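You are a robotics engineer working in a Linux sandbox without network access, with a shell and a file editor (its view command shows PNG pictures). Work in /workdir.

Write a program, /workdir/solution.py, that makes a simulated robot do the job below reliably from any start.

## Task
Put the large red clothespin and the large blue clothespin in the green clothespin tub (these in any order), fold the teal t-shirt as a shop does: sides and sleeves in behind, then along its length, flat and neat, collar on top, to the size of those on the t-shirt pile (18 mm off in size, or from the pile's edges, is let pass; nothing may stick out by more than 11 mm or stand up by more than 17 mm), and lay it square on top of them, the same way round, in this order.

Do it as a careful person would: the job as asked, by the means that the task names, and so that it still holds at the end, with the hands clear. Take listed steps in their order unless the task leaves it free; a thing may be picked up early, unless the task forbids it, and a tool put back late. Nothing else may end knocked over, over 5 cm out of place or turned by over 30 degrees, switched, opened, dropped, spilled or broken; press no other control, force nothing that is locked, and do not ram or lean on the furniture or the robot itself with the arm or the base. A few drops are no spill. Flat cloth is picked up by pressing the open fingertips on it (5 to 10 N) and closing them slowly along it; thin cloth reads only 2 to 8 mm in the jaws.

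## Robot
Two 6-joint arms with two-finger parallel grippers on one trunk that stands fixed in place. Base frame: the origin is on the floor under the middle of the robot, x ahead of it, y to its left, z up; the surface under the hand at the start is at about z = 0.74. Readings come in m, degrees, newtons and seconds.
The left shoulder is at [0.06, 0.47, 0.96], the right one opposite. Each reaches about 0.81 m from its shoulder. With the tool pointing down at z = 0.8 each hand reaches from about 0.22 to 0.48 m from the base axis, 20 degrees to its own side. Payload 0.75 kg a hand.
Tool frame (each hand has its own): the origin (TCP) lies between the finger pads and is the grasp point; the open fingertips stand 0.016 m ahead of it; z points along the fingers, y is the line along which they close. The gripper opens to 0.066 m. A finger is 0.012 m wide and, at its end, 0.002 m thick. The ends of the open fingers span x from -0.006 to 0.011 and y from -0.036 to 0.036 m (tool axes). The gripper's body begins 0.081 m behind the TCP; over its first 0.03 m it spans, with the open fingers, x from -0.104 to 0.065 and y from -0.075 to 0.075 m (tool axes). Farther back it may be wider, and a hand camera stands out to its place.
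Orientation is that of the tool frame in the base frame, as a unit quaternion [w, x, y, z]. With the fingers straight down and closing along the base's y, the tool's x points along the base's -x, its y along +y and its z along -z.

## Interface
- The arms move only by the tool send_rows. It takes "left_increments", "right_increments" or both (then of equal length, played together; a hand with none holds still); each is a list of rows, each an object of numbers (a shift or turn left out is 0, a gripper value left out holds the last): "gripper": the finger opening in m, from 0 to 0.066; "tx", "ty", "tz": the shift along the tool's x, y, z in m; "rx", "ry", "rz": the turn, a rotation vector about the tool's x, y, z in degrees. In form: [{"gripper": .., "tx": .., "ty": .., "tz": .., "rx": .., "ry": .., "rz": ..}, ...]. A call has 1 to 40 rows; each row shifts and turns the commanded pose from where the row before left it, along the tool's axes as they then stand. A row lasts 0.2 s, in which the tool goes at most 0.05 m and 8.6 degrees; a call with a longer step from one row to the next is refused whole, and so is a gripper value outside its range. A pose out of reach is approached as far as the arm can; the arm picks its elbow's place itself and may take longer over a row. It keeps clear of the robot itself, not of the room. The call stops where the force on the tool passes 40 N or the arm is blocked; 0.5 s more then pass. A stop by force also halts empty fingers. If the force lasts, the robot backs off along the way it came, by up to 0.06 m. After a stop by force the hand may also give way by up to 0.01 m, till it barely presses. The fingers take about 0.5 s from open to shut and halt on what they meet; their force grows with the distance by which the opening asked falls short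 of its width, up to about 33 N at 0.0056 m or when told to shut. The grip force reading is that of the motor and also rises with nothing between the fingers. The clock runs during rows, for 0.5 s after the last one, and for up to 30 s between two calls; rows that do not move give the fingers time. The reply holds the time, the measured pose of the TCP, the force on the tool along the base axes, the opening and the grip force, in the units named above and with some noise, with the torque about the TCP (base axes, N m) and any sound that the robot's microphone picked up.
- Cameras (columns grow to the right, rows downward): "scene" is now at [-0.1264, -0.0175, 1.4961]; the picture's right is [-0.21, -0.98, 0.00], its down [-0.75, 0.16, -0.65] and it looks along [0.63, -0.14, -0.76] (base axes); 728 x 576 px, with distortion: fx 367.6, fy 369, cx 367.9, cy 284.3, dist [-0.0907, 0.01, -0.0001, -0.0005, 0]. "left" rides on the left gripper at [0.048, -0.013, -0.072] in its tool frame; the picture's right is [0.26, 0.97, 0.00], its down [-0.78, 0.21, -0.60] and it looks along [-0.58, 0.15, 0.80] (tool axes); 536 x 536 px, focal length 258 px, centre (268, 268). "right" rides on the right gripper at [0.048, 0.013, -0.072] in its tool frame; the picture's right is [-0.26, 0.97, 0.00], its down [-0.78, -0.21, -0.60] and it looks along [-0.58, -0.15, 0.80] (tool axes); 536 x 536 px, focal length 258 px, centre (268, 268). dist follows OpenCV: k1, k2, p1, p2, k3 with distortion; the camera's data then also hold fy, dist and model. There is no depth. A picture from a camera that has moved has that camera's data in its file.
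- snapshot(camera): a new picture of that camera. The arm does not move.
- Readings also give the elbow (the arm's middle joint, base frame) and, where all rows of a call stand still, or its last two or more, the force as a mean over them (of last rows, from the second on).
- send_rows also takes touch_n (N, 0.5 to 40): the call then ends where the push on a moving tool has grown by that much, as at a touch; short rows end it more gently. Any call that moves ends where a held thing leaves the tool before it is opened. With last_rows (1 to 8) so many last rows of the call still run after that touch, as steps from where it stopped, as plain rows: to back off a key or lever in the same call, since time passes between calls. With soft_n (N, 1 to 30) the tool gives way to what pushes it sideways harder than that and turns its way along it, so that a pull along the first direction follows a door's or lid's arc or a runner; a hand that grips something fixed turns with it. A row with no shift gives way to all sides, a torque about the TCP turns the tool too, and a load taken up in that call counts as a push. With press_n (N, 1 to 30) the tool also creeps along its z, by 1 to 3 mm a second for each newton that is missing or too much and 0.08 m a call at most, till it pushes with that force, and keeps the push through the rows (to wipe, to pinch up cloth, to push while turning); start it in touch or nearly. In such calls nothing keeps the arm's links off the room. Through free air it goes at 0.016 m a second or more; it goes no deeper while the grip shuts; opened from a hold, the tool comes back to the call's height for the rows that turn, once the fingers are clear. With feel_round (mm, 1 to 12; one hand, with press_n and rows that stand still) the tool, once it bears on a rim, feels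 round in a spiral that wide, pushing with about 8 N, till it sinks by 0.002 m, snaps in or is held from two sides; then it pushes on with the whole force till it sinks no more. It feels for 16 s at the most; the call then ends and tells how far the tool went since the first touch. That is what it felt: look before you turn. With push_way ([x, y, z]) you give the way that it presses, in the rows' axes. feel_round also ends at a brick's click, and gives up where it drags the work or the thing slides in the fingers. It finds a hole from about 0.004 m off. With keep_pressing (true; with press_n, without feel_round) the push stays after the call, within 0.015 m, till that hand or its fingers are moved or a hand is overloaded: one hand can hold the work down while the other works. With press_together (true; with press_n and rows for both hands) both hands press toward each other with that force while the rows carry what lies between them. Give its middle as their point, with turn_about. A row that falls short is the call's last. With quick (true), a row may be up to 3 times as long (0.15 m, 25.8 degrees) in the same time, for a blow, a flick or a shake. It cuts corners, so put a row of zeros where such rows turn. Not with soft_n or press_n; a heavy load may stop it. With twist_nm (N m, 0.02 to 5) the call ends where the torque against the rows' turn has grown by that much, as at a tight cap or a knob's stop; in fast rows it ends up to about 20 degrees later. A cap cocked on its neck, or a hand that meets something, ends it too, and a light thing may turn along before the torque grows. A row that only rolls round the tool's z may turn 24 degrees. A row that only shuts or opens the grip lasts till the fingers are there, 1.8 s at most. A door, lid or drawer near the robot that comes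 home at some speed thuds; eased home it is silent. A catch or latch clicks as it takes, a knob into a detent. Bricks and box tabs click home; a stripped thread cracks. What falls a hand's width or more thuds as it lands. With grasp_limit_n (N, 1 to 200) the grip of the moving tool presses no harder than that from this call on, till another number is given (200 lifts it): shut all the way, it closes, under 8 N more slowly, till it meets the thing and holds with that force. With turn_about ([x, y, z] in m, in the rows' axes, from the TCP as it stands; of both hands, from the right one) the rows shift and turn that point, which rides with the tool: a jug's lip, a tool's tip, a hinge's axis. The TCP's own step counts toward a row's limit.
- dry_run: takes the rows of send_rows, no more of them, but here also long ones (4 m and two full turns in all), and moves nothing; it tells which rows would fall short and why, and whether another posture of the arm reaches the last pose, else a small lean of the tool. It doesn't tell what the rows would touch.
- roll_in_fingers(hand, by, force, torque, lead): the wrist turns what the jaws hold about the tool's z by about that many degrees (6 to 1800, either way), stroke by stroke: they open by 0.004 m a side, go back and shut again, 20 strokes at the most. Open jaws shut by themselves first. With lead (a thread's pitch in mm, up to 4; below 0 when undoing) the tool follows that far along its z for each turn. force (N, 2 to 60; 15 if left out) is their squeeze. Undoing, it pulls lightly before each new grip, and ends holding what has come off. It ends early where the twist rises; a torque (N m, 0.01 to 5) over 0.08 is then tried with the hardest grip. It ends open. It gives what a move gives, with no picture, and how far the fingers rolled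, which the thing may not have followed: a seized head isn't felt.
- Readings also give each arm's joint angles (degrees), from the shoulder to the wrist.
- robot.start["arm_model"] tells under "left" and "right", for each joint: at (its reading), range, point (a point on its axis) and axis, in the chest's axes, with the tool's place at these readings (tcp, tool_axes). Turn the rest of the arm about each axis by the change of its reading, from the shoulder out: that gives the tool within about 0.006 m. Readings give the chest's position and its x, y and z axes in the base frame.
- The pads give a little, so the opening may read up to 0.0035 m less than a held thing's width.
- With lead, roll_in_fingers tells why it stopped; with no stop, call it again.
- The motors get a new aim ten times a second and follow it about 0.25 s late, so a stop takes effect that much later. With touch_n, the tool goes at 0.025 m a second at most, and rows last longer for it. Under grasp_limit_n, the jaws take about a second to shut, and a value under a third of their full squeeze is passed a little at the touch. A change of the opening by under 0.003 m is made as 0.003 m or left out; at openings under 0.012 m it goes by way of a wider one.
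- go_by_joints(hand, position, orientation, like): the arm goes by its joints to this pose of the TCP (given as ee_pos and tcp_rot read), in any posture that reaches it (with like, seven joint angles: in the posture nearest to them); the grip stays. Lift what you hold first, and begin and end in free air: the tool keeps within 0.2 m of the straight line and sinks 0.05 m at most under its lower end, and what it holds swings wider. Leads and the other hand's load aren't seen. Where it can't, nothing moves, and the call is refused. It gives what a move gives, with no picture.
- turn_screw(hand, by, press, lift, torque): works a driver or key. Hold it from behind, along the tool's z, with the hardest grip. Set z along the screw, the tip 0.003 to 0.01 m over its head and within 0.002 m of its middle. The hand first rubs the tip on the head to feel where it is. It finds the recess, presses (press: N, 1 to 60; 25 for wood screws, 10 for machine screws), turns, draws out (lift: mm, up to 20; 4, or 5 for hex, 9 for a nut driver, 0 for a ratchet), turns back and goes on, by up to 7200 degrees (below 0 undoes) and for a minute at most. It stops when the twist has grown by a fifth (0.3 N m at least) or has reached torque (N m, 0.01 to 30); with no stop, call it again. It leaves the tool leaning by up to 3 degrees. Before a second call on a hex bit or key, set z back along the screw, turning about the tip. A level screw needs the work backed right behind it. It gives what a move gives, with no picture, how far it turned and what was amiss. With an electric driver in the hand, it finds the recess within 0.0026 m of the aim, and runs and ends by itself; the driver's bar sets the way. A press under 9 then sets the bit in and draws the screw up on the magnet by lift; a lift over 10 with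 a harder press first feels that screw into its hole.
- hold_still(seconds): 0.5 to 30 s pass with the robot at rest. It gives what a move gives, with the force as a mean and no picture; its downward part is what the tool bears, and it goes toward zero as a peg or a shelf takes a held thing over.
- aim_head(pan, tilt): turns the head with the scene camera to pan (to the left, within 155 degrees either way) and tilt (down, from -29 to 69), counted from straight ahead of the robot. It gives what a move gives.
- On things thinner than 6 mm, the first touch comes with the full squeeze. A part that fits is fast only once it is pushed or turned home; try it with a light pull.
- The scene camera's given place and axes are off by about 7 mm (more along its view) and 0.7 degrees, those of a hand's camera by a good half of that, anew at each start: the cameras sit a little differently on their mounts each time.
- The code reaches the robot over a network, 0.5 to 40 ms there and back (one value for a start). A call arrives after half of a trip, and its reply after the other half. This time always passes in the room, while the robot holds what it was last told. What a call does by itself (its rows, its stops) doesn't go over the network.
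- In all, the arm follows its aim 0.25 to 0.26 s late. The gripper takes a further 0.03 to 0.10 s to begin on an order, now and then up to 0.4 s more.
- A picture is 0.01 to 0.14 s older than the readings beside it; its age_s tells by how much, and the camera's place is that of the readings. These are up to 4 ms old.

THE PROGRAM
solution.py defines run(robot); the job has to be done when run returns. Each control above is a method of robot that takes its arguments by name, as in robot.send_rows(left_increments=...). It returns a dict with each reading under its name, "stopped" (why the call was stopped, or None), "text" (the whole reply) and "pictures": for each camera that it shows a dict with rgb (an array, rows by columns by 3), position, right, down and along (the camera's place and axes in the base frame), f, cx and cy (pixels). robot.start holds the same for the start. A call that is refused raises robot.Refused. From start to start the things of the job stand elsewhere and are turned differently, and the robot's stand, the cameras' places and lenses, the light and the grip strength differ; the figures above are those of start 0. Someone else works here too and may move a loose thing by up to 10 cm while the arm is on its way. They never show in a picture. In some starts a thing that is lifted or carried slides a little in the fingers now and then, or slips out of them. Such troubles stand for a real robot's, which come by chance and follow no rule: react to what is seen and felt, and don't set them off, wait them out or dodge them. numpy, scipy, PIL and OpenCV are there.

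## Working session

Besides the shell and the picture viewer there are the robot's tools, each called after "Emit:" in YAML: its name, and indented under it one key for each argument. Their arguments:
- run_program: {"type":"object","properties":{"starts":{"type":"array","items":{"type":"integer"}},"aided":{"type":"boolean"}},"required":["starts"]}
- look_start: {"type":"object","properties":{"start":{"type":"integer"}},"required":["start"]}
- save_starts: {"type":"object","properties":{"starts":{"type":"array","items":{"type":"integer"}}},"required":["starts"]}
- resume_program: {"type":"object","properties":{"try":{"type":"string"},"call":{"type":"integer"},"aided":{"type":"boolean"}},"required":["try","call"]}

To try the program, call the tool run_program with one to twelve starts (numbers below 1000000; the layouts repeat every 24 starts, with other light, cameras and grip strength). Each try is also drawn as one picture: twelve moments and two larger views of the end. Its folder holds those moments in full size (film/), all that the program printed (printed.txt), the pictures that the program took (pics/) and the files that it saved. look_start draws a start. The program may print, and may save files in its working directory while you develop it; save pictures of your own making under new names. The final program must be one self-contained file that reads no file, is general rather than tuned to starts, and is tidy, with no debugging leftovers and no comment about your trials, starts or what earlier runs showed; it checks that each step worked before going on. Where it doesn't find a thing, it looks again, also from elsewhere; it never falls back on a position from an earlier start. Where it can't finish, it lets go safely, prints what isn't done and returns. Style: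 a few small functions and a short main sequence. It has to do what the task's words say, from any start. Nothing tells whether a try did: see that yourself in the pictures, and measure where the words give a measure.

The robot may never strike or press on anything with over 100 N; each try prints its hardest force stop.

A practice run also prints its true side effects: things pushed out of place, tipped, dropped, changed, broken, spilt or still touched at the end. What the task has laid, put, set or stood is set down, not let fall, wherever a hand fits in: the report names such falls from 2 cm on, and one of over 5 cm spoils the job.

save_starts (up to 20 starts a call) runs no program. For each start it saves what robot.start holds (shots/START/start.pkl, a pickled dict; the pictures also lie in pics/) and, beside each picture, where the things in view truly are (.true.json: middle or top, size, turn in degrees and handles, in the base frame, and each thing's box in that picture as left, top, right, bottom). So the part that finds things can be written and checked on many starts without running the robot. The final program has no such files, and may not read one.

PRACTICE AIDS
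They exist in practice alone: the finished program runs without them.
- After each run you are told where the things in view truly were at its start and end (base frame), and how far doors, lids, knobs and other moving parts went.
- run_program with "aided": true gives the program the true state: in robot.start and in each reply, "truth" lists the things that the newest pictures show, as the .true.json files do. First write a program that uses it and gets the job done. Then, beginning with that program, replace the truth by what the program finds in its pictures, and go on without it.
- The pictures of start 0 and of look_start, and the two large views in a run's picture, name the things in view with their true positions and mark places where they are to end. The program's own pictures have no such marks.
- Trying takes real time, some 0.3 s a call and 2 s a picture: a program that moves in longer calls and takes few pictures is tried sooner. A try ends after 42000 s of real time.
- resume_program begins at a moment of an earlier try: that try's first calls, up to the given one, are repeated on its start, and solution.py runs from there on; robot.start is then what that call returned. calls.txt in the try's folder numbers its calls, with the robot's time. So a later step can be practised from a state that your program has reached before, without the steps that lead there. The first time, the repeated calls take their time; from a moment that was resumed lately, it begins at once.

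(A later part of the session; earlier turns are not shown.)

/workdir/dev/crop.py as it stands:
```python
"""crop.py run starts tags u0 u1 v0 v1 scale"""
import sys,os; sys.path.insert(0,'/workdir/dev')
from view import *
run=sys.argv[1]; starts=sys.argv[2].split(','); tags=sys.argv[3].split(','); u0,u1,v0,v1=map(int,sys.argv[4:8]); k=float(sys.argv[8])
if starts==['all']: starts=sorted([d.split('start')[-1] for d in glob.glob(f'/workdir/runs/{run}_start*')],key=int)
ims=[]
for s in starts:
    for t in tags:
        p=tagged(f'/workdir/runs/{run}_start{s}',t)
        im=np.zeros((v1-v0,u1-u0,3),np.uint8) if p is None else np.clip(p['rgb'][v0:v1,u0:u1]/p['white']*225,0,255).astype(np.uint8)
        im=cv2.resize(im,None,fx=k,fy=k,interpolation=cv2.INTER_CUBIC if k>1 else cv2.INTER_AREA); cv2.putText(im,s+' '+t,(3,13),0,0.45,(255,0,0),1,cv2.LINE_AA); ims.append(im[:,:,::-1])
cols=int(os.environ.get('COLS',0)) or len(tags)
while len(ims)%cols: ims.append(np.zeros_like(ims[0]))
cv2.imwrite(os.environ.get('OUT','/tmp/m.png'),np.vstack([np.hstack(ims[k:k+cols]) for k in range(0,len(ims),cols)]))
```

View /tmp/m.png

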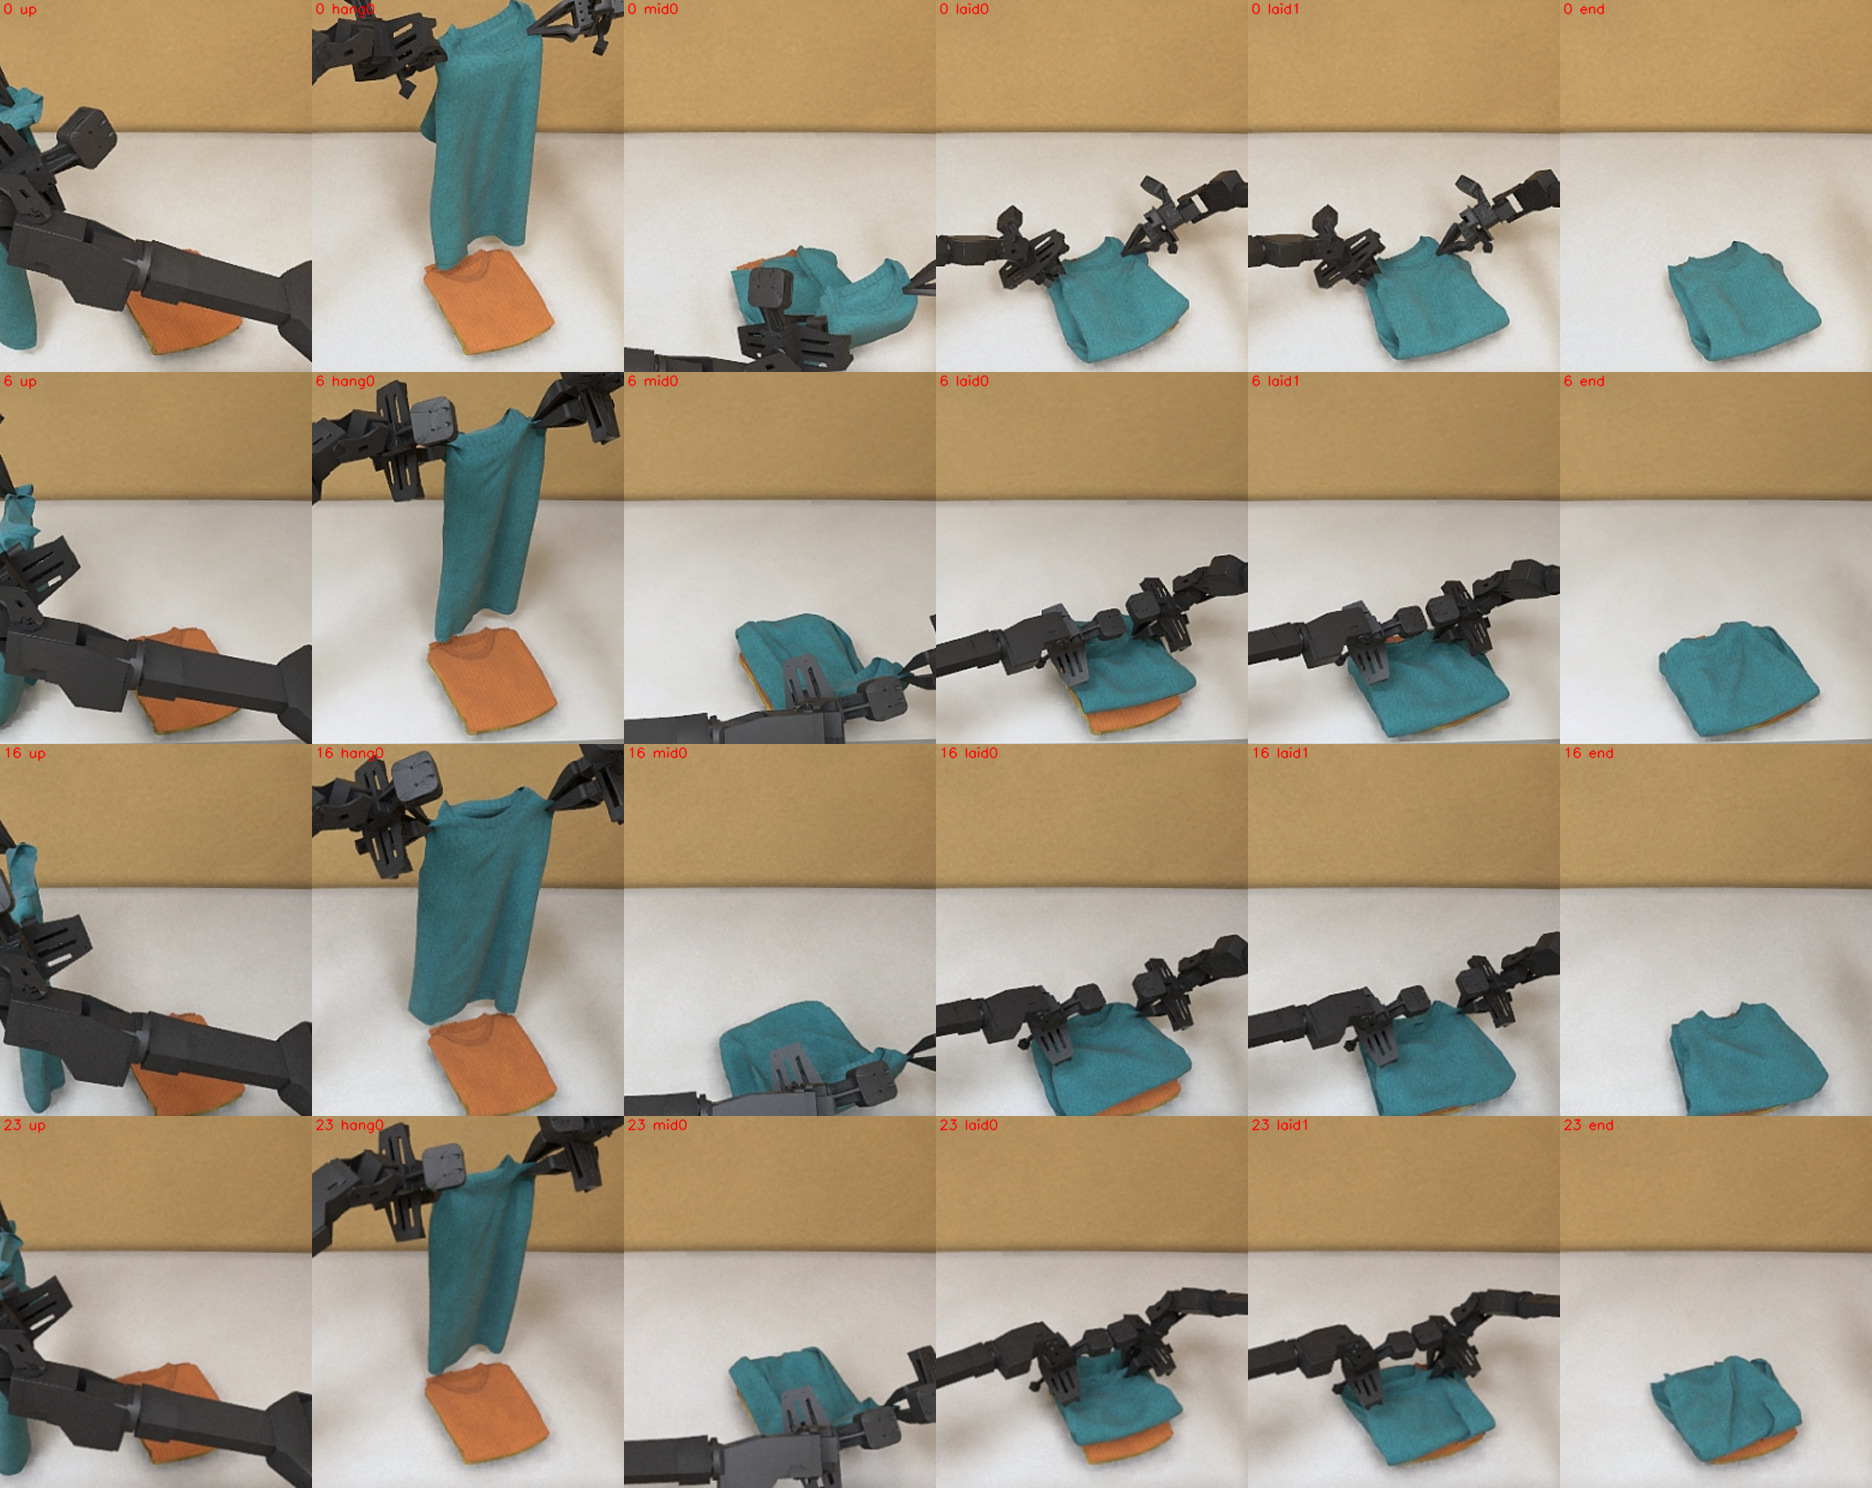

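```bash
cd /workdir; cat dev/e017.py; ls runs/017_start16/*.npz | sed 's/.*tag_//; s/.npz//' | tr '\n' ' '; grep -h variant runs/017_start{0,1,3,4,5,6,7,10,15,16,17,23}/log.txt
```

```text
STARTS = [0, 1, 3, 4, 5, 6, 7, 10, 15, 16, 17, 23]
W, L = 0.215, 0.244

def square(h, p, yaw):
    way = near_angle(yaw, radial(h, p))
    return reach(h, p, yaw, toward=way if abs(way - radial(h, p)) < 50 else None)

def pair(mid, span, ang, z, yaws, least=0):
    return {h: reach(h, at(at(mid, 0) + unit(ang) * s * span / 2, z), yaws[h], least) for h, s in SIDE.items()}

def edge_line(C, ang, side, lo=0.04, hi=0.19):
    for _ in range(3):
        U, V = C @ unit(ang), C @ unit(ang + 90)
        u0 = np.percentile(U, 6)
        band = (U > u0 + lo) & (U < u0 + hi)
        k = band & (side * (V - (V[band].max() + V[band].min()) / 2) > 0)
        ang += np.degrees(np.polyfit(U[k], V[k], 1)[0])
    return unit(ang) * u0 + unit(ang + 90) * np.median((C @ unit(ang + 90))[k]), ang

def collar(C, o, u, v):
    V = (C - o) @ v; mid = V[(C @ u) > (C @ u).max() - 0.03]; mid = (mid.max() + mid.min()) / 2
    a, b = (tip(C[(s * (V - mid) > 0.02) & (s * (V - mid) < 0.09)], u, 0.003) for s in (1, -1))
    print('collar', a, b, float(np.linalg.norm(a - b)), float((a + b - 2 * o) @ v / 2))
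    return (a + b) / 2

def push_pile(A, c, yaw, goal, gyaw, tilt):
    turn = np.radians(gyaw - yaw); mean = (yaw + gyaw) / 2
    step = (goal - c) / np.sinc(turn / 2 / np.pi)
    du, dv = step @ unit(mean), step @ unit(mean + 90); s = np.sign(dv)
    if abs(dv) < 0.01: return
    e = np.clip((0.008 * turn - s * W / 2 * du) / dv, -0.06, 0.06); print('push', du, dv, turn, e)
    legs = []
    for t, back in [(0, 0.035)] + [(t, 0.004) for t in np.linspace(0, 1, 8)]:
        a = yaw + t * (gyaw - yaw); m = (yaw + a) / 2
        p = c + (unit(m) * du + unit(m + 90) * dv) * t * np.sinc(t * turn / 2 / np.pi) + unit(a) * e - unit(a + 90) * s * (W / 2 + back + 0.008)
        pose = moved('right', pose_at(at(p, 0.76), a + 90, tilt, a + 90 * s), toward=a)
        opening = min(0.066, 0.007 / (1e-6 + abs(rot(pose).apply([0, 1, 0])[2])))
        legs.append(dict(right=landed(tips_at(pose, p), opening, TABLE + 0.002), right_grip=opening, step=0.02))
    out = shifted(legs[-1]['right'], -unit(gyaw + 90) * s * 0.025)
    A.play(dict(right=moved('right', legs[0]['right'], UP * 0.12), right_grip=legs[0]['right_grip']), *legs, dict(right=out), dict(right=moved('right', out, UP * 0.12)))

def see_pile(A, tag):
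    A.play(dict(right=reach('right', [0.60, -0.60, 1.12], 0)))
    pic = A.snap(tag=tag); c, yaw, a, b = pile_of(pic); print('pile', c, yaw, a, b)
    return c, yaw, pic


def ends(C, o, u, v, across):
    d = abs((C - o) @ v - across); k = d < d.min() + 0.006
    return ((C[k] - o) @ u).min(), ((C[k] - o) @ u).max()

def leaning(h, p, yaw, lean, toward, tilt=0.0):
    """closing across `yaw`, leaning by `lean` toward a heading, and about the closing axis as far as reach needs"""
    way = near_angle(yaw, radial(h, p))
    pose = pose_at(p, yaw, lean, toward) + np.r_[0, 0, 0, 0, tilt * unit(way)[:2]]
    tried = moved(h, pose, toward=way)
    return tried if strain(h, tried) <= 0 and np.hypot(*tried[4:]) < 48 else moved(h, pose)

def turn_across(A, pic, near, y0):
    C = cloth(pic); o, ang, half, length = strip_frame(C, 180); print('frame', o, ang, half, length)
    u, v = unit(ang), -unit(ang + 90)
    lo, hi = ends(C, o, u, v, 0.15)
    pts = {'left': o + v * (half - 0.016) + u * (lo + 0.016), 'right': o + v * 0.145 + u * min(hi - 0.012, o[0] - near - 0.005)}
    while np.linalg.norm((pts['left'] - SHOULDER['left'])[:2]) > 0.68: pts['left'] += u * 0.003
    P = {h: reach(h, at(p, 0.76)) for h, p in pts.items()}
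    for k in range(2):
        if pinch(A, P, 0.04, scene=pic): break
    span = np.linalg.norm(pts['left'] - pts['right']); a0 = ang - 180
    yaws = lambda a: {h: P[h][3] + (a - a0) * 0.5 for h in HANDS}
    m = (pts['left'] + pts['right']) / 2; y0 -= span / 2
    A.play(pair(m, span, a0 + 10, 0.90, yaws(a0 + 10)), pair([0.48, 0.06], span, 50, 1.15, yaws(50), 20), pair([0.68, y0], span, 92, 1.20, yaws(90), 20), dict(rows=2),
           *[{**pair([near + x, y0], span, 92, z, yaws(90)), 'step': 0.04} for x, z in ((0.36, 1.10), (0.18, 0.91), (0.04, 0.79), (0, 0.768))])
    let_go(A)
    return A.snap(tag='R')

def take_fold_line(A, pic, tag, bite, folded=False):
    for k in range(3):
        C = cloth(pic); o, ang = edge_line(C, -90, 1, 0.04, 0.33 if folded else 0.19); u, v = unit(ang), unit(ang + 90)
        if folded:
            collar(C, o, u, v); vs = vh = -0.008
        else:
            o = o - v * 0.1725; neck = collar(C, o, u, v); vs = np.clip((neck - o) @ v, -0.015, 0.015) + W / 2 - 0.002; vh = W / 2 - 0.007
        pts = {'left': o + v * vh + u * (ends(C, o, u, v, vh - 0.012 * folded)[0] + 0.014), 'right': o + v * vs + u * (ends(C, o, u, v, vs - 0.006 * folded)[1] - 0.017)}
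        yaws = {h: ang + 90 - 90 * s for h, s in SIDE.items()}
        ok = pinch(A, {h: square(h, at(p, 0.76), yaws[h]) for h, p in pts.items()}, bite + 0.006 * k, scene=pic, tag=f'{tag}{k}')
        if ok and A.width('left') > 0.0033 or k == 2: break
        let_go(A, 0.05); pic = A.snap()
    pts = {h: p + A.off[h] for h, p in pts.items()}
    return (pts['left'] + pts['right']) / 2, np.linalg.norm(pts['left'] - pts['right']) + 0.014, ang

def z_fold(A, pic, far, y0, e, low, tag, bite, folded):
    m, span, ang = take_fold_line(A, pic, tag, bite, folded); y0 -= span / 2; yaws = {'left': -90, 'right': 90}
    leg = lambda x, z, step=0.03: {**pair([far + x, y0], span, 90, 0.756 + z, yaws), 'step': step}
    A.play({**pair([m[0] - 0.04, m[1]], span, ang + 180, 0.90, yaws), 'step': 0.035}, leg(-0.04, 0.39, 0.04), leg(e + 0.18, 0.41), dict(rows=3))
    A.snap(tag=tag + 'hang')
    A.play(leg(e + 0.13, 0.385, 0.025), leg(e + 0.08, 0.355, 0.025), leg(e, 0.275), leg(e - 0.085, 0.195), leg(e - 0.07, 0.165))
    A.snap(tag=tag + 'mid')
    A.play(leg(-0.12, 0.10 - low), leg(-0.06, 0.05 - low * 0.7, 0.02), leg(0, 0.012, 0.02))
    let_go(A, 0.022)
    return A.snap(tag=tag)


def pose_of(tips, R, yaw):
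    z = R.apply(UP)
    pose = pose_at(tips - R.apply([0.002, 0, 0.016]), 0, np.degrees(np.arccos(np.clip(-z[2], -1, 1))), heading(z))
    pose[3] = near_angle(-np.degrees((rot(pose).inv() * R).as_rotvec()[2]), yaw, 360)
    return pose

def tips(pose):
    return pose[:3] + rot(pose).apply([0.002, 0, 0.016])

TRIES = sorted(((b, t) for b in range(-40, 81, 4) for t in range(-60, 61, 4)), key=lambda q: np.hypot(0.4 * q[0], q[1]))

def wrist(h, p, R):
    w = p - R.apply(UP * 0.216) - SHOULDER[h]; far = np.linalg.norm(w, axis=1)
    rise = np.arcsin(w[:, 2] / far); way = np.arctan2(w[:, 1], w[:, 0])
    slope = rise - np.arccos(np.minimum((far ** 2 - 0.0035) / (0.6 * far), 1))
    forearm = Rot.from_euler('ZY', np.c_[way, -np.pi / 2 - slope]) * DOWN
    return (far, np.degrees(way), *(forearm.inv() * R).as_euler('ZYZ', degrees=True).T)

def holding(h, grip, p, turn, bend, way, give=80):
    b, t = np.array(TRIES).T
    R = Rot.from_rotvec(np.outer(bend + b, unit(way - 90)), degrees=True) * Rot.from_euler('z', turn, degrees=True) * rot(grip) * Rot.from_euler('y', t[:, None], degrees=True)
    far, arm, q4, q5, q6 = wrist(h, p, R)
    for i in np.flatnonzero((far < 0.588) & (R.apply(UP)[:, 2] < -0.1) & (abs(b) <= give) & (abs(q4) < 110) & (q5 > 14)):
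        pose = pose_of(p, R[i], grip[3] + turn); roll = near_angle(-q6[i], pose[3] - arm[i], 360)
        if strain(h, pose) <= 0: return pose - np.r_[0, 0, 0, roll - np.clip(roll, -168, 168), 0, 0]
    return reach(h, p, grip[3] + turn)

def hover(A, pic, poses, pts, opening, tag, thick=0.008):
    A.play({**{h: moved(h, p, UP * 0.08) for h, p in poses.items()}, **{h + '_grip': opening for h in poses}}, {h: shifted(p, UP * 0.028) for h, p in poses.items()})
    for h in poses: A.off[h] = offset(pic, A.snap(h, tag + 'pre' + h[0]), at(pts[h], TABLE + thick), 'teal')
    return {h: at((A.cmd[h] - A.pose(h))[:3] * 0.6 + A.off[h], 0) for h in poses}

def sweep(A, pic, pins, ang, deep, anchored, tag):
    v = unit(ang + 90); opening = 0.066; grips = {}
    def pose(h, w, z, tilt):
        s = SIDE[h]; p = at(pins[h] + v * s * w / 2, z)
        return landed(holding(h, pose_at(p, ang + 90 - 90 * s, 20 * (s > 0), ang), p, 0, tilt, ang - 90 * s, 0), w, z)
    for hands in (['right'], ['left']) if anchored else (HANDS,):
        first, last = (-1, 0) if anchored else (8, 22)
        fix = hover(A, pic, {h: pose(h, opening, TABLE, first) for h in hands}, {h: pins[h] + v * SIDE[h] * deep for h in hands}, opening, tag)
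        at_ = lambda w, z, **k: {**{h: shifted(pose(h, w, z, last + (first - last) * w / opening), fix[h]) for h in hands}, **{h + '_grip': w for h in hands}, **k}
        A.play(at_(opening, TABLE + 0.015), at_(opening, TABLE - 0.006, step=0.012))
        z = {h: A.pose(h)[2] - A.cmd[h][2] for h in hands}; print('contact', z)
        for h in hands: fix[h] = fix[h] + UP * np.clip(z[h] - 0.008, -0.004, 0.008)
        z = TABLE - (0.008 if anchored else 0.001)
        A.play(at_(0.05, z, rows=2), at_(0.03, z, rows=2), at_(0.014, z, rows=2), at_(0.0, z - 0.002))
        for h in hands: A.snap(h, tag + h[0]); grips[h] = A.cmd[h]
        if hands == ['right']: A.play(dict(right=holding('right', grips['right'], tips(grips['right']) + UP * 0.016 - v * 0.01, 0, 28, ang + 90, 0)))
    print('pinched', tag, [A.width(h) for h in HANDS])
    return grips, (0 if anchored else 22)

def carrier(A, grips, ang, along, bent=0):
    a, b = (tips(grips[h]) for h in HANDS); A.span = (a - b) @ unit(ang + 90); skew = (a - b) @ unit(ang)
    def leg(p, z, to, bend, step=0.03):
        bends = bend if isinstance(bend, dict) else {h: bend for h in HANDS}
        return {**{h: holding(h, grips[h], at(at(p, 0) + (unit(to + 90) * A.span + unit(to) * skew) * s / 2, z), to - ang, bends[h] - bent, to if along else to - 90 * s) for h, s in SIDE.items()}, 'step': step}
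    return (a + b) / 2, leg

def tighten(A, leg, *where, most):
    gap = lambda: np.linalg.norm(tips(A.pose('left')) - tips(A.pose('right')))
    while A.span < most:
        A.span += 0.012; A.play(leg(*where)); print('tighten', A.span, gap())
        if A.span - gap() > 0.022: break
    A.span = min(gap() + 0.003, A.span)

def sides(pic, g, deep):
    C = cloth(pic, TABLE + 0.008); o, ang, half, length = strip_frame(C, -90, 0.08, 0.36); print('strip', o, ang, half, length)
    u, v = unit(ang), unit(ang + 90); along = length - g
    edge = dict(zip(HANDS[::-1], ends(C, o, v, u, along)))
    return {h: o + u * along + v * (edge[h] - s * deep) for h, s in SIDE.items()}, ang, 2 * half

def lay_across(A, pic, deep, anchored, edge, yaw, top):
    pins, ang, width = sides(pic, 0.215, deep); w = unit(yaw)
    grips, bent = sweep(A, pic, pins, ang, deep, anchored, 'M')
    m, leg = carrier(A, grips, ang, False, bent); low = {'left': 22, 'right': 28}
    A.play(leg(m, 0.82, ang, low), leg(m, 1.02, ang, low)); A.snap(tag='Mup')
    mid = at([0.45, 0.02], 0)
    A.play(leg([0.43, 0.07], 1.04, -45, 45), leg(mid, top + 0.29, yaw, 68))
    tighten(A, leg, mid, top + 0.29, yaw, 68, most=width - 0.025); A.snap(tag='Mhang'); A.snap('right', 'Mhangr')
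    end = edge + w * 0.04
    A.play(leg(end + w * 0.25, top + 0.29, yaw, 68), dict(rows=2), *[leg(end + w * x, top + z, yaw, min(68, 44 + (top + z - 0.76) * 330), 0.022) for x, z in ((0.25, 0.24), (0.225, 0.19), (0.16, 0.14), (0.08, 0.075), (0.02, 0.03), (0, 0.016))])
    A.snap(tag='Mlaid')
    A.play({**{h: shifted(A.cmd[h], UP * 0.004) for h in HANDS}, 'left_grip': 0.018, 'right_grip': 0.018, 'rows': 2},
           {**{h: shifted(A.cmd[h], UP * 0.006 + unit(yaw + 90) * s * ((width - A.span) / 2 + 0.015)) for h, s in SIDE.items()}, 'step': 0.012})
    park(A)

def ridge(A, pic):
    pins, ang, width = sides(pic, 0.245, 0.012)
    P = {h: square(h, at(p, 0.76), ang + 90 - 90 * SIDE[h]) for h, p in pins.items()}
    pinch(A, P, 0.045, scene=pic, tag='E', thick=0.008)
    m, leg = carrier(A, dict(A.cmd), ang, False); A.span += 0.004
    A.play(leg(m, TABLE + 0.075, ang, 0, 0.02), dict(rows=1), leg(m, TABLE + 0.04, ang, 0, 0.02))
    A.play({'left_grip': 0.03, 'right_grip': 0.03, 'rows': 2}, leg(m, TABLE + 0.11, ang, 0)); A.snap('left', 'Eridge')
    return {h: pins[h] - unit(ang + 90) * s * 0.04 + A.off[h] for h, s in SIDE.items()}, ang

def grip_along(A, pins, ang, yaws, leans, opening, press, tag, pic=None):
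    P = {h: holding(h, pose_at(p, yaws[h], leans[h], ang - 90 * SIDE[h]), at(p, TABLE), 0, 0, ang) for h, p in pins.items()}
    pinch(A, {h: np.r_[at(pins[h], 0.76), p[3:]] for h, p in P.items()}, opening, press, tag=tag, thick=0.02 if pic is None else 0.012, scene=pic)
    return dict(A.cmd)

def lay_along(A, grips, ang, edge, yaw, top, tag):
    m, leg = carrier(A, grips, ang, True); w = unit(yaw); end = edge + w * 0.015; u = unit(ang)
    if ang < -45:
        A.play(leg(m, 0.82, ang, 0), leg(m, 1.01, ang, 0)); A.snap(tag=tag + 'up')
        A.play(leg([0.45, 0.07], 1.02, -45, 0))
    else:
        A.play(leg(m + u * 0.03, 0.84, ang, 10), leg(m + u * 0.16, 1.0, ang, 10), leg(m + u * 0.18, top + 0.27, ang, 20)); A.snap(tag=tag + 'up')
    A.play(leg(end + w * 0.27, top + 0.27, yaw, 22), dict(rows=2)); A.snap(tag=tag + 'hang'); A.snap('right', tag + 'hangr')
    A.play(*[leg(end + w * x, top + z, yaw, 8 + z * 60, 0.022) for x, z in ((0.26, 0.225), (0.21, 0.185), (0.15, 0.135), (0.08, 0.075), (0.02, 0.028), (0, 0.012))])
    A.snap(tag=tag + 'laid')
    A.play({'left_grip': 0.025, 'right_grip': 0.025, 'rows': 2}, {**{h: shifted(A.cmd[h], UP * 0.035 - w * 0.02) for h in HANDS}, 'step': 0.015})
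    park(A)

def packet(pic, z=TABLE + 0.012):
    C = cloth(pic, z); u = unit(0)
    for _ in range(2):
        U = C @ u; o = C[U < U.min() + 0.05]; v = np.cross(UP, u)
        o = u * np.percentile(U, 4) + v * ((o @ v).max() + (o @ v).min()) / 2
        far = sum(ends(C, o, v, u, 0.17)) / 2; u = unit(heading(u * 0.15 + v * far))
    v = np.cross(UP, u); widths = [np.ptp(ends(C, o, v, u, a)) for a in (0.04, 0.11, 0.17)]; length = ((C - o) @ u).max()
    print('packet', o, heading(u), np.array(widths), length)
    return C, o, heading(u), widths, length

def bring_pile(A, x, gap):
    c, yaw, pic = see_pile(A, 'p0'); left = cloth(pic)[:, 1].min() - gap
    for i in range(2):
        goal = np.array([x, left - W / 2, 0])
        if abs(c[1] - goal[1]) < 0.02: break
        push_pile(A, c, yaw, goal, 0, 15)
        c, yaw, pic = see_pile(A, 'p1')
    return c, yaw, pic

VARIANTS = ['D1', 'D2', 'T2', 'T4', 'D1', 'D2', 'T2', 'T1', 'D2', 'T2', 'T4', 'T1']

def run(robot):
    A = Arms(robot); A.off = {}
    T = {t['name']: t for t in robot.start['truth']}
    k = STARTS.index(LAYOUT[tuple(T['peg tub']['top'][:2])])
    plan = VARIANTS[k]; print('variant', plan)
    A.call('aim_head', pan=0, tilt=46)
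    park(A)
    pic = A.snap(tag='start'); view = top_view(pic, 0.752); front = table_front(pic)
    seen = [GRID[largest(colour_mask(view, c) * (GRID[..., 1] < 0.42) * (GRID[..., 1] > -0.1)) > 0].mean(0) for c in ('red', 'blue')]
    A.fix = at(np.mean([T[f'large {c} clothespin']['centre'][:2] for c in ('red', 'blue')], 0) - np.mean(seen, 0), 0); print('fix', A.fix, 'front', front)
    near = max(0.285, front + A.fix[0] + 0.025)
    clear_table(A, T); park(A, ['left'])
    open_by_sleeves(A)
    pic = open_by_hem(A)
    pic = turn_across(A, pic, near, 0.19)
    e = -0.172
    for i in range(2):
        pic = z_fold(A, pic, near + 0.21, 0.39 if plan[0] == 'D' else 0.33, e, 0, f'Z{i}', 0.042, i > 0)
        o, ang, half, length = strip_frame(cloth(pic), -90, 0.04, 0.36); print('Z result', e, 2 * half, ang, length)
        if abs(2 * half - 0.204) < 0.015 or length < 0.46: break
        e += np.clip(2 * (2 * half - 0.204), -0.03, 0.03) * (2 * half < 0.235 or 0.5)
    if length < 0.46: return
    if plan[0] == 'D':
        c, yaw, pic = bring_pile(A, near + 0.11, 0.012)
        lay_across(A, pic, 0.048, plan == 'D2', c - unit(yaw) * L / 2, yaw, 0.781)
    else:
        edge = at([near - 0.005, 0.13], 0); yaws = {h: 0 for h in HANDS}; leans = {'left': 20, 'right': 42}
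        if plan == 'T1': lay_across(A, pic, 0.048, True, edge, 0, TABLE)
        else:
            pins, ang = ridge(A, pic) if plan == 'T2' else sides(pic, 0.245, 0.035 if k < 6 else 0.047)[:2]
            grips = grip_along(A, pins, ang, {'left': ang - 90, 'right': ang + 90}, leans, 0.066, 0.006 if plan == 'T2' else 0.012, 'M')
            lay_along(A, grips, ang, edge, 0, TABLE, 'M')
        A.snap(tag='pack')
        c, yaw, pic = bring_pile(A, near + 0.12, 0.03)
        C, o, ang, widths, length = packet(pic); u, v = unit(ang), unit(ang + 90)
        pins = {h: o + v * s * 0.055 + u * (ends(C, o, u, v, s * 0.055)[0] + 0.014) for h, s in SIDE.items()}
        grips = grip_along(A, pins, ang, {h: ang - 90 * s for h, s in SIDE.items()}, {'left': 42, 'right': 28}, 0.05, 0.008, 'T', pic)
        lay_along(A, grips, ang, c - unit(yaw) * L / 2, yaw, 0.781, 'T')
    packet(A.snap(tag='end'), 0.795)
    for i, d in enumerate((-0.03, 0.03)):
        A.play(dict(right=reach('right', at(c - unit(yaw) * 0.10 + unit(yaw + 90) * d, 0.93), yaw), right_grip=0.066)); A.snap('right', f'endr{i}')
    for d in (-0.07, 0.07):
        P = reach('right', at(c - unit(yaw) * 0.095 + unit(yaw + 90) * d, 0.795), yaw)
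        A.play(dict(right=moved('right', P, UP * 0.07), right_grip=0.045), dict(right=P, step=0.02), dict(rows=1), dict(right=moved('right', P, UP * 0.07)))
    park(A); A.snap(tag='end2')
El Eprel Eprer Er Eridge Mhang Mhangr Ml Mlaid Mr Mup R Thang Thangr Tl Tlaid Tprel Tprer Tr Tup Z0 Z00l Z00prel Z00prer Z00r Z0hang Z0mid end end2 endr0 endr1 flat hang hangb heap lay1 p0 p1 pack start stretch variant D1
variant D2
variant T2
variant T4
variant D1
variant D2
variant T2
variant T1
variant D2
variant T2
variant T4
variant T1
```

```bash
cd /workdir; COLS=6 python3 dev/crop.py 017 0,1,5,6,15,16,17,23 Mhang,pack,end 220 560 110 400 0.92
```

```text
(no output)
```

View /tmp/m.png

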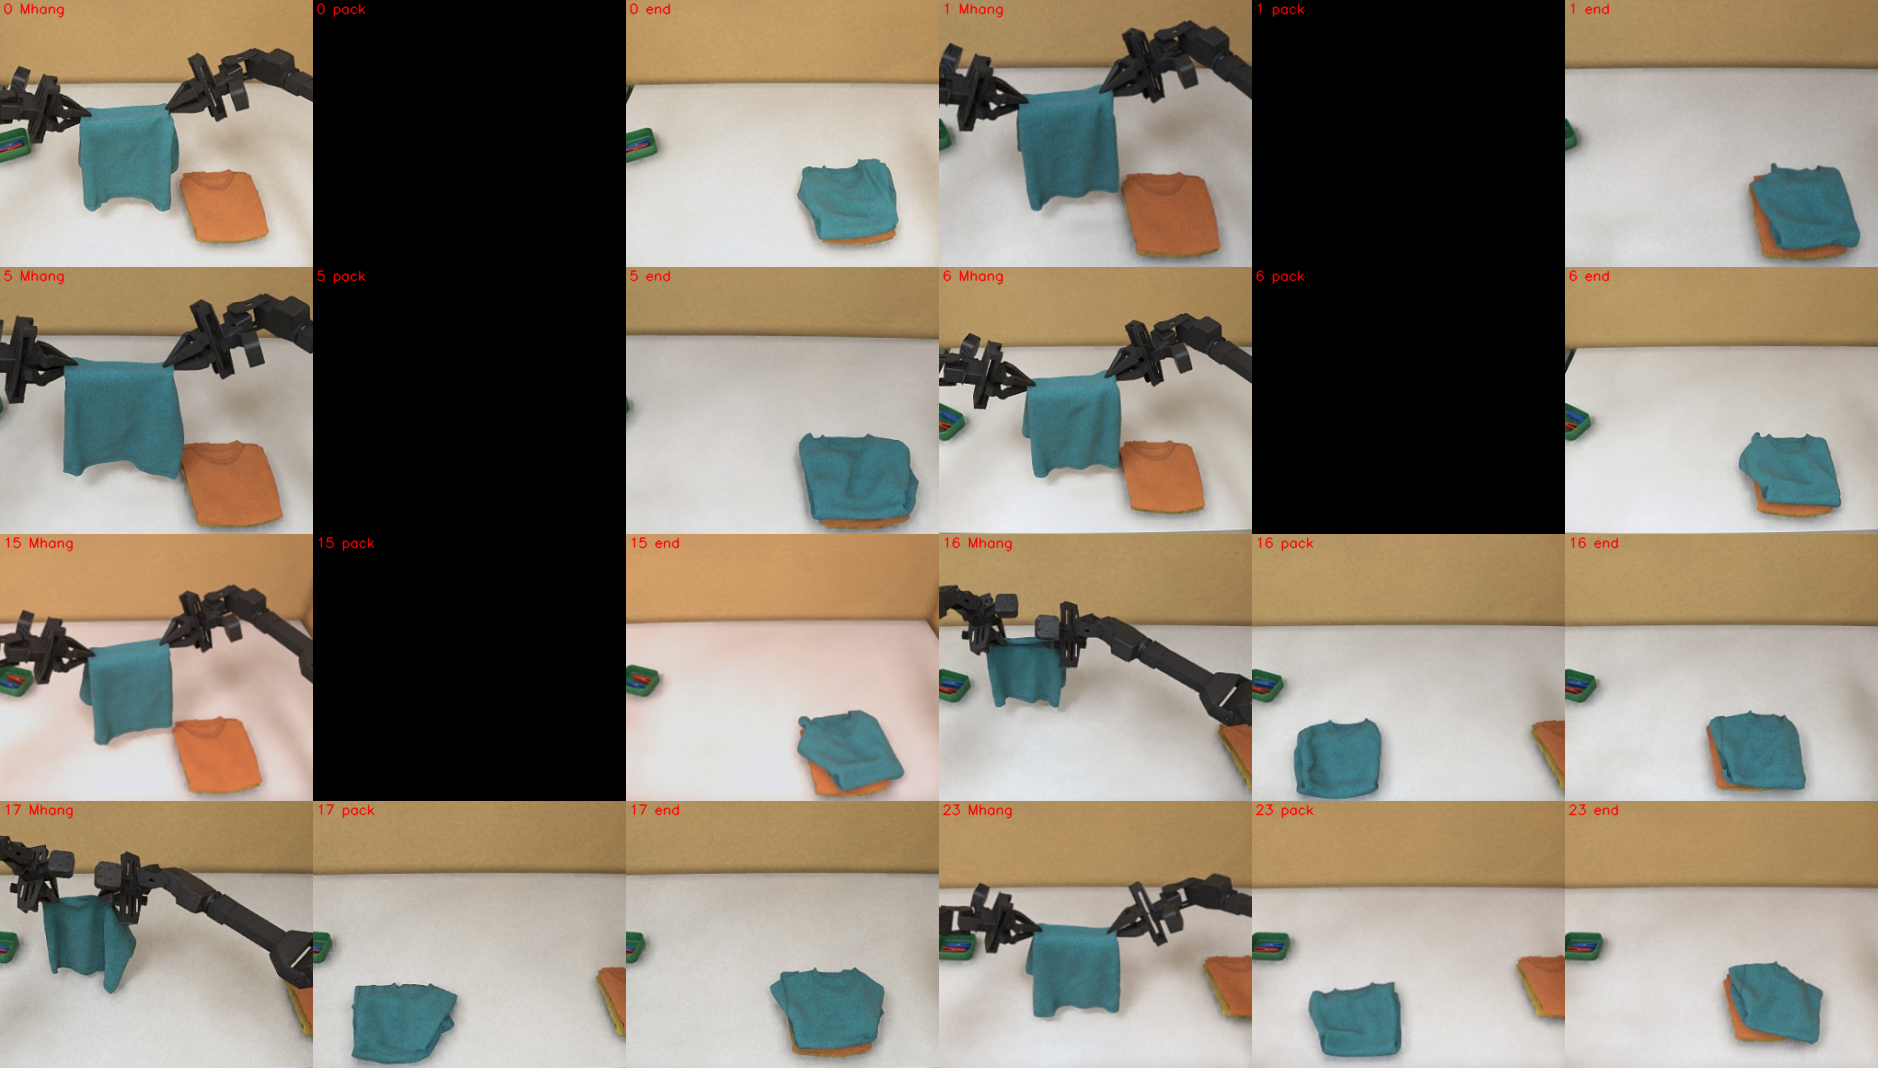

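```bash
cd /workdir; COLS=6 python3 dev/crop.py 017 3,7,16,4 Z0,Mup,Mhang,pack,Thang,end 170 510 120 420 0.92; cp /tmp/m.png /tmp/a.png; sed -n 1,200p dev/e015.py | grep -n "def \|VARIANTS" ; sed -n 1,200p dev/e014.py | grep -n "def \|VARIANTS"; for r in 014 015 016; do for s in 0 1 3 4 5 6 7 10 15 16 17 23; do echo -n "$r/$s: "; grep -h variant runs/${r}_start$s/log.txt | tr '\n' ' '; ls runs/${r}_start$s/*.npz | sed 's/.*tag_//; s/.npz//' | grep -v 'pre\|^hang\|heap\|start\|stretch\|[lr]$' | tr '\n' ' '; echo; done; done
```

```text
4:def square(h, p, yaw):
8:def pair(mid, span, ang, z, yaws, least=0):
11:def edge_line(C, ang, side, lo=0.04, hi=0.19):
20:def collar(C, o, u, v):
26:def push_pile(A, c, yaw, goal, gyaw, tilt):
40:def see_pile(A, tag):
46:def ends(C, o, u, v, across):
50:def leaning(h, p, yaw, lean, toward, tilt=0.0):
57:def turn_across(A, pic, near, y0):
74:def take_fold_line(A, pic, tag, bite, folded=False):
89:def z_fold(A, pic, far, y0, e, low, tag, bite, folded):
100:def first_side(A, pic, near, y0, bite):
108:def second_side(A, pic):
128:def end_over(A, pic, hem):
143:    def leg(p, z, t, step=0.03):
155:def hang_and_lay(A, pts, yaw0, turn, end, ang, top, tag, first=0.0):
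160:    def leg(p, z, t, step=0.03):
171:def by_middle(A, pic, along):
182:def by_fold(A, pic, ang0, yaw0, turn, end, ang1, top, tag):
191:def trail_round(A, pic):
4:def ends(C, o, u, v, across):
8:def square(h, p, yaw):
12:def pair(mid, span, ang, z, yaws, least=0):
15:def turn_across(A, pic, near, y0):
30:def edge_line(C, ang, side, lo=0.04, hi=0.19):
39:def collar(C, o, u, v):
45:def first_side(A, pic, near, y0, along):
62:def second_side(A, pic, var):
87:def hem_over(A, pic, var, ys):
99:    def leg(p, z, t, step=0.03):
109:def push_pile(A, c, yaw, goal, gyaw, tilt):
123:def see_pile(A, tag):
128:def transfer(A, pic, c, pyaw, var):
144:    def leg(p, z, a, t, step=0.03):
153:def run(robot):
014/0: variant 0 0 0 0 A Ahold B Bhang H Hapex R Thang Tlaid end flat lay1 p0 p1 pack 
014/1: variant 1 1 0 0 A Ahold B Bhang H Hapex R Thang Tlaid end flat lay1 p0 p1 pack 
014/3: variant 0 2 1 0 A Ahold B Bhang H Hapex R Thang Tlaid end flat lay1 p0 p1 pack 
014/4: variant 1 0 1 0 A Ahold B Bhang H Hapex R Thang Tlaid end flat lay1 p0 p1 pack 
014/5: variant 0 1 0 1 A Ahold B Bhang H Hapex R flat lay1 p0 p1 pack 
014/6: variant 1 2 0 1 A Ahold B Bhang H Hapex R flat lay1 p0 p1 pack 
014/7: variant 0 0 1 1 A Ahold B Bhang H Hapex R Thang Tlaid end flat lay1 p0 p1 pack 
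014/10: variant 1 1 1 1 A Ahold B Bhang H Hapex R Thang Tlaid end flat lay1 p0 p1 pack 
014/15: variant 0 2 0 2 A Ahold B Bhang H Hapex R Thang Tlaid end flat lay1 p0 p1 pack 
014/16: variant 1 0 0 2 A Ahold B Bhang R flat lay1 
014/17: variant 0 1 1 2 A Ahold B Bhang H Hapex R Thang Tlaid end flat lay1 p0 p1 pack 
014/23: variant 1 2 1 2 A Ahold B Bhang H Hapex R Thang Tlaid end flat lay1 p0 p1 pack 
015/0: variant Z 0 0.036 Mhang Mup R Thang Tup Z0 Z0hang Z0mid Z1 Z1hang Z1mid end flat lay1 p0 p1 pack pack2 
015/1: variant Z 1 0.046 Mhang Mup R T0back T0up T1back T1up T2up Thang Tlaid Z0 Z0hang Z0mid end flat lay1 p0 p1 pack pack2 
015/3: variant C 0 0.036 A B Bhang H Hapex Mhang Mup R Thang Tup end flat lay1 p0 p1 pack pack2 
015/4: variant Z 2 0.046 Mhang Mup R Thang Tup Z0 Z0hang Z0mid Z1 Z1hang Z1mid Z2 Z2hang Z2mid end flat lay1 p0 p1 pack pack2 
015/5: variant Z 3 0.036 Mhang Mup R T0back T0up T1back T1up T2up Thang Tlaid Z0 Z0hang Z0mid Z1 Z1hang Z1mid end flat lay1 p0 p1 pack pack2 
015/6: variant Z 4 0.046 Mhang Mup R Thang Tup Z0 Z0hang Z0mid Z1 Z1hang Z1mid Z2 Z2hang Z2mid end flat lay1 p0 p1 pack pack2 
015/7: variant C 1 0.036 A B Bhang H Hapex Mhang Mup R T0back T0up T1back T1up T2up Thang Tlaid end flat lay1 p0 p1 pack pack2 
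015/10: variant C 2 0.046 A B Bhang H Hapex Mhang Mup R Thang Tup end flat lay1 p0 p1 pack pack2 
015/15: variant C 3 0.036 A B Bhang H Hapex Mhang Mup R T0back T0up T1back T1up T2up Thang Tlaid end flat lay1 p0 p1 pack pack2 
015/16: variant Z 5 0.046 Mhang Mup R T0back T0up T1back T1up T2up Thang Tlaid Z0 Z0hang Z0mid Z1 Z1hang Z1mid Z2 Z2hang Z2mid end flat lay1 p0 p1 pack pack2 
015/17: variant C 4 0.036 A B Bhang H Hapex Mhang Mup R Thang Tup end flat lay1 p0 p1 pack pack2 
015/23: variant Z 6 0.046 Mhang Mup R Thang Tup Z0 Z0hang Z0mid end flat lay1 p0 p1 pack pack2 
016/0: variant M 0.05 65 Mhang Mlaid Mup R Thang Tlaid Tup Z0 Z0hang Z0mid end flat lay1 p0 p1 pack pack2 
016/1: variant M 0.05 20 Mhang Mlaid Mup R Sup Thang Tlaid Tup Z0 Z0hang Z0mid end flat lay1 p0 p1 pack pack2 packS 
016/3: variant S 0.045 60 Mhang Mlaid Mmid Mup R Thang Tlaid Tup Z0 Z0hang Z0mid Z1 Z1hang Z1mid Z2 Z2hang Z2mid end flat lay1 p0 p1 pack pack2 
016/4: variant M 0.035 65 Mhang Mlaid Mup R Sup Thang Tlaid Tup Z0 Z0hang Z0mid end flat lay1 p0 p1 pack pack2 packS 
016/5: variant M 0.035 40 Mhang Mlaid Mup R Sup Thang Tlaid Tup Z0 Z0hang Z0mid end flat lay1 p0 p1 pack pack2 packS 
016/6: variant S 0.03 60 Mhang Mlaid Mmid Mup R Thang Tlaid Tup Z0 Z0hang Z0mid end flat lay1 p0 p1 pack pack2 
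016/7: variant M 0.05 65 Mhang Mlaid Mup R Sup Thang Tlaid Tup Z0 Z0hang Z0mid end flat lay1 p0 p1 pack pack2 packS 
016/10: variant M 0.02 65 Mhang Mlaid Mup R Sup Thang Tlaid Tup Z0 Z0hang Z0mid end flat lay1 p0 p1 pack pack2 packS 
016/15: variant M 0.035 15 Mhang Mlaid Mup R Sup Thang Tlaid Tup Z0 Z0hang Z0mid end flat lay1 p0 p1 pack pack2 packS 
016/16: variant S 0.045 20 Mhang Mlaid Mmid Mup R Thang Tlaid Tup Z0 Z0hang Z0mid end flat lay1 p0 p1 pack pack2 
016/17: variant M 0.045 45 Mhang Mlaid Mup R Sup Thang Tlaid Tup Z0 Z0hang Z0mid end flat lay1 p0 p1 pack pack2 packS 
016/23: variant S 0.04 60 Mhang Mlaid Mmid Mup R Thang Tlaid Tup Z0 Z0hang Z0mid end flat lay1 p0 p1 pack pack2 
```

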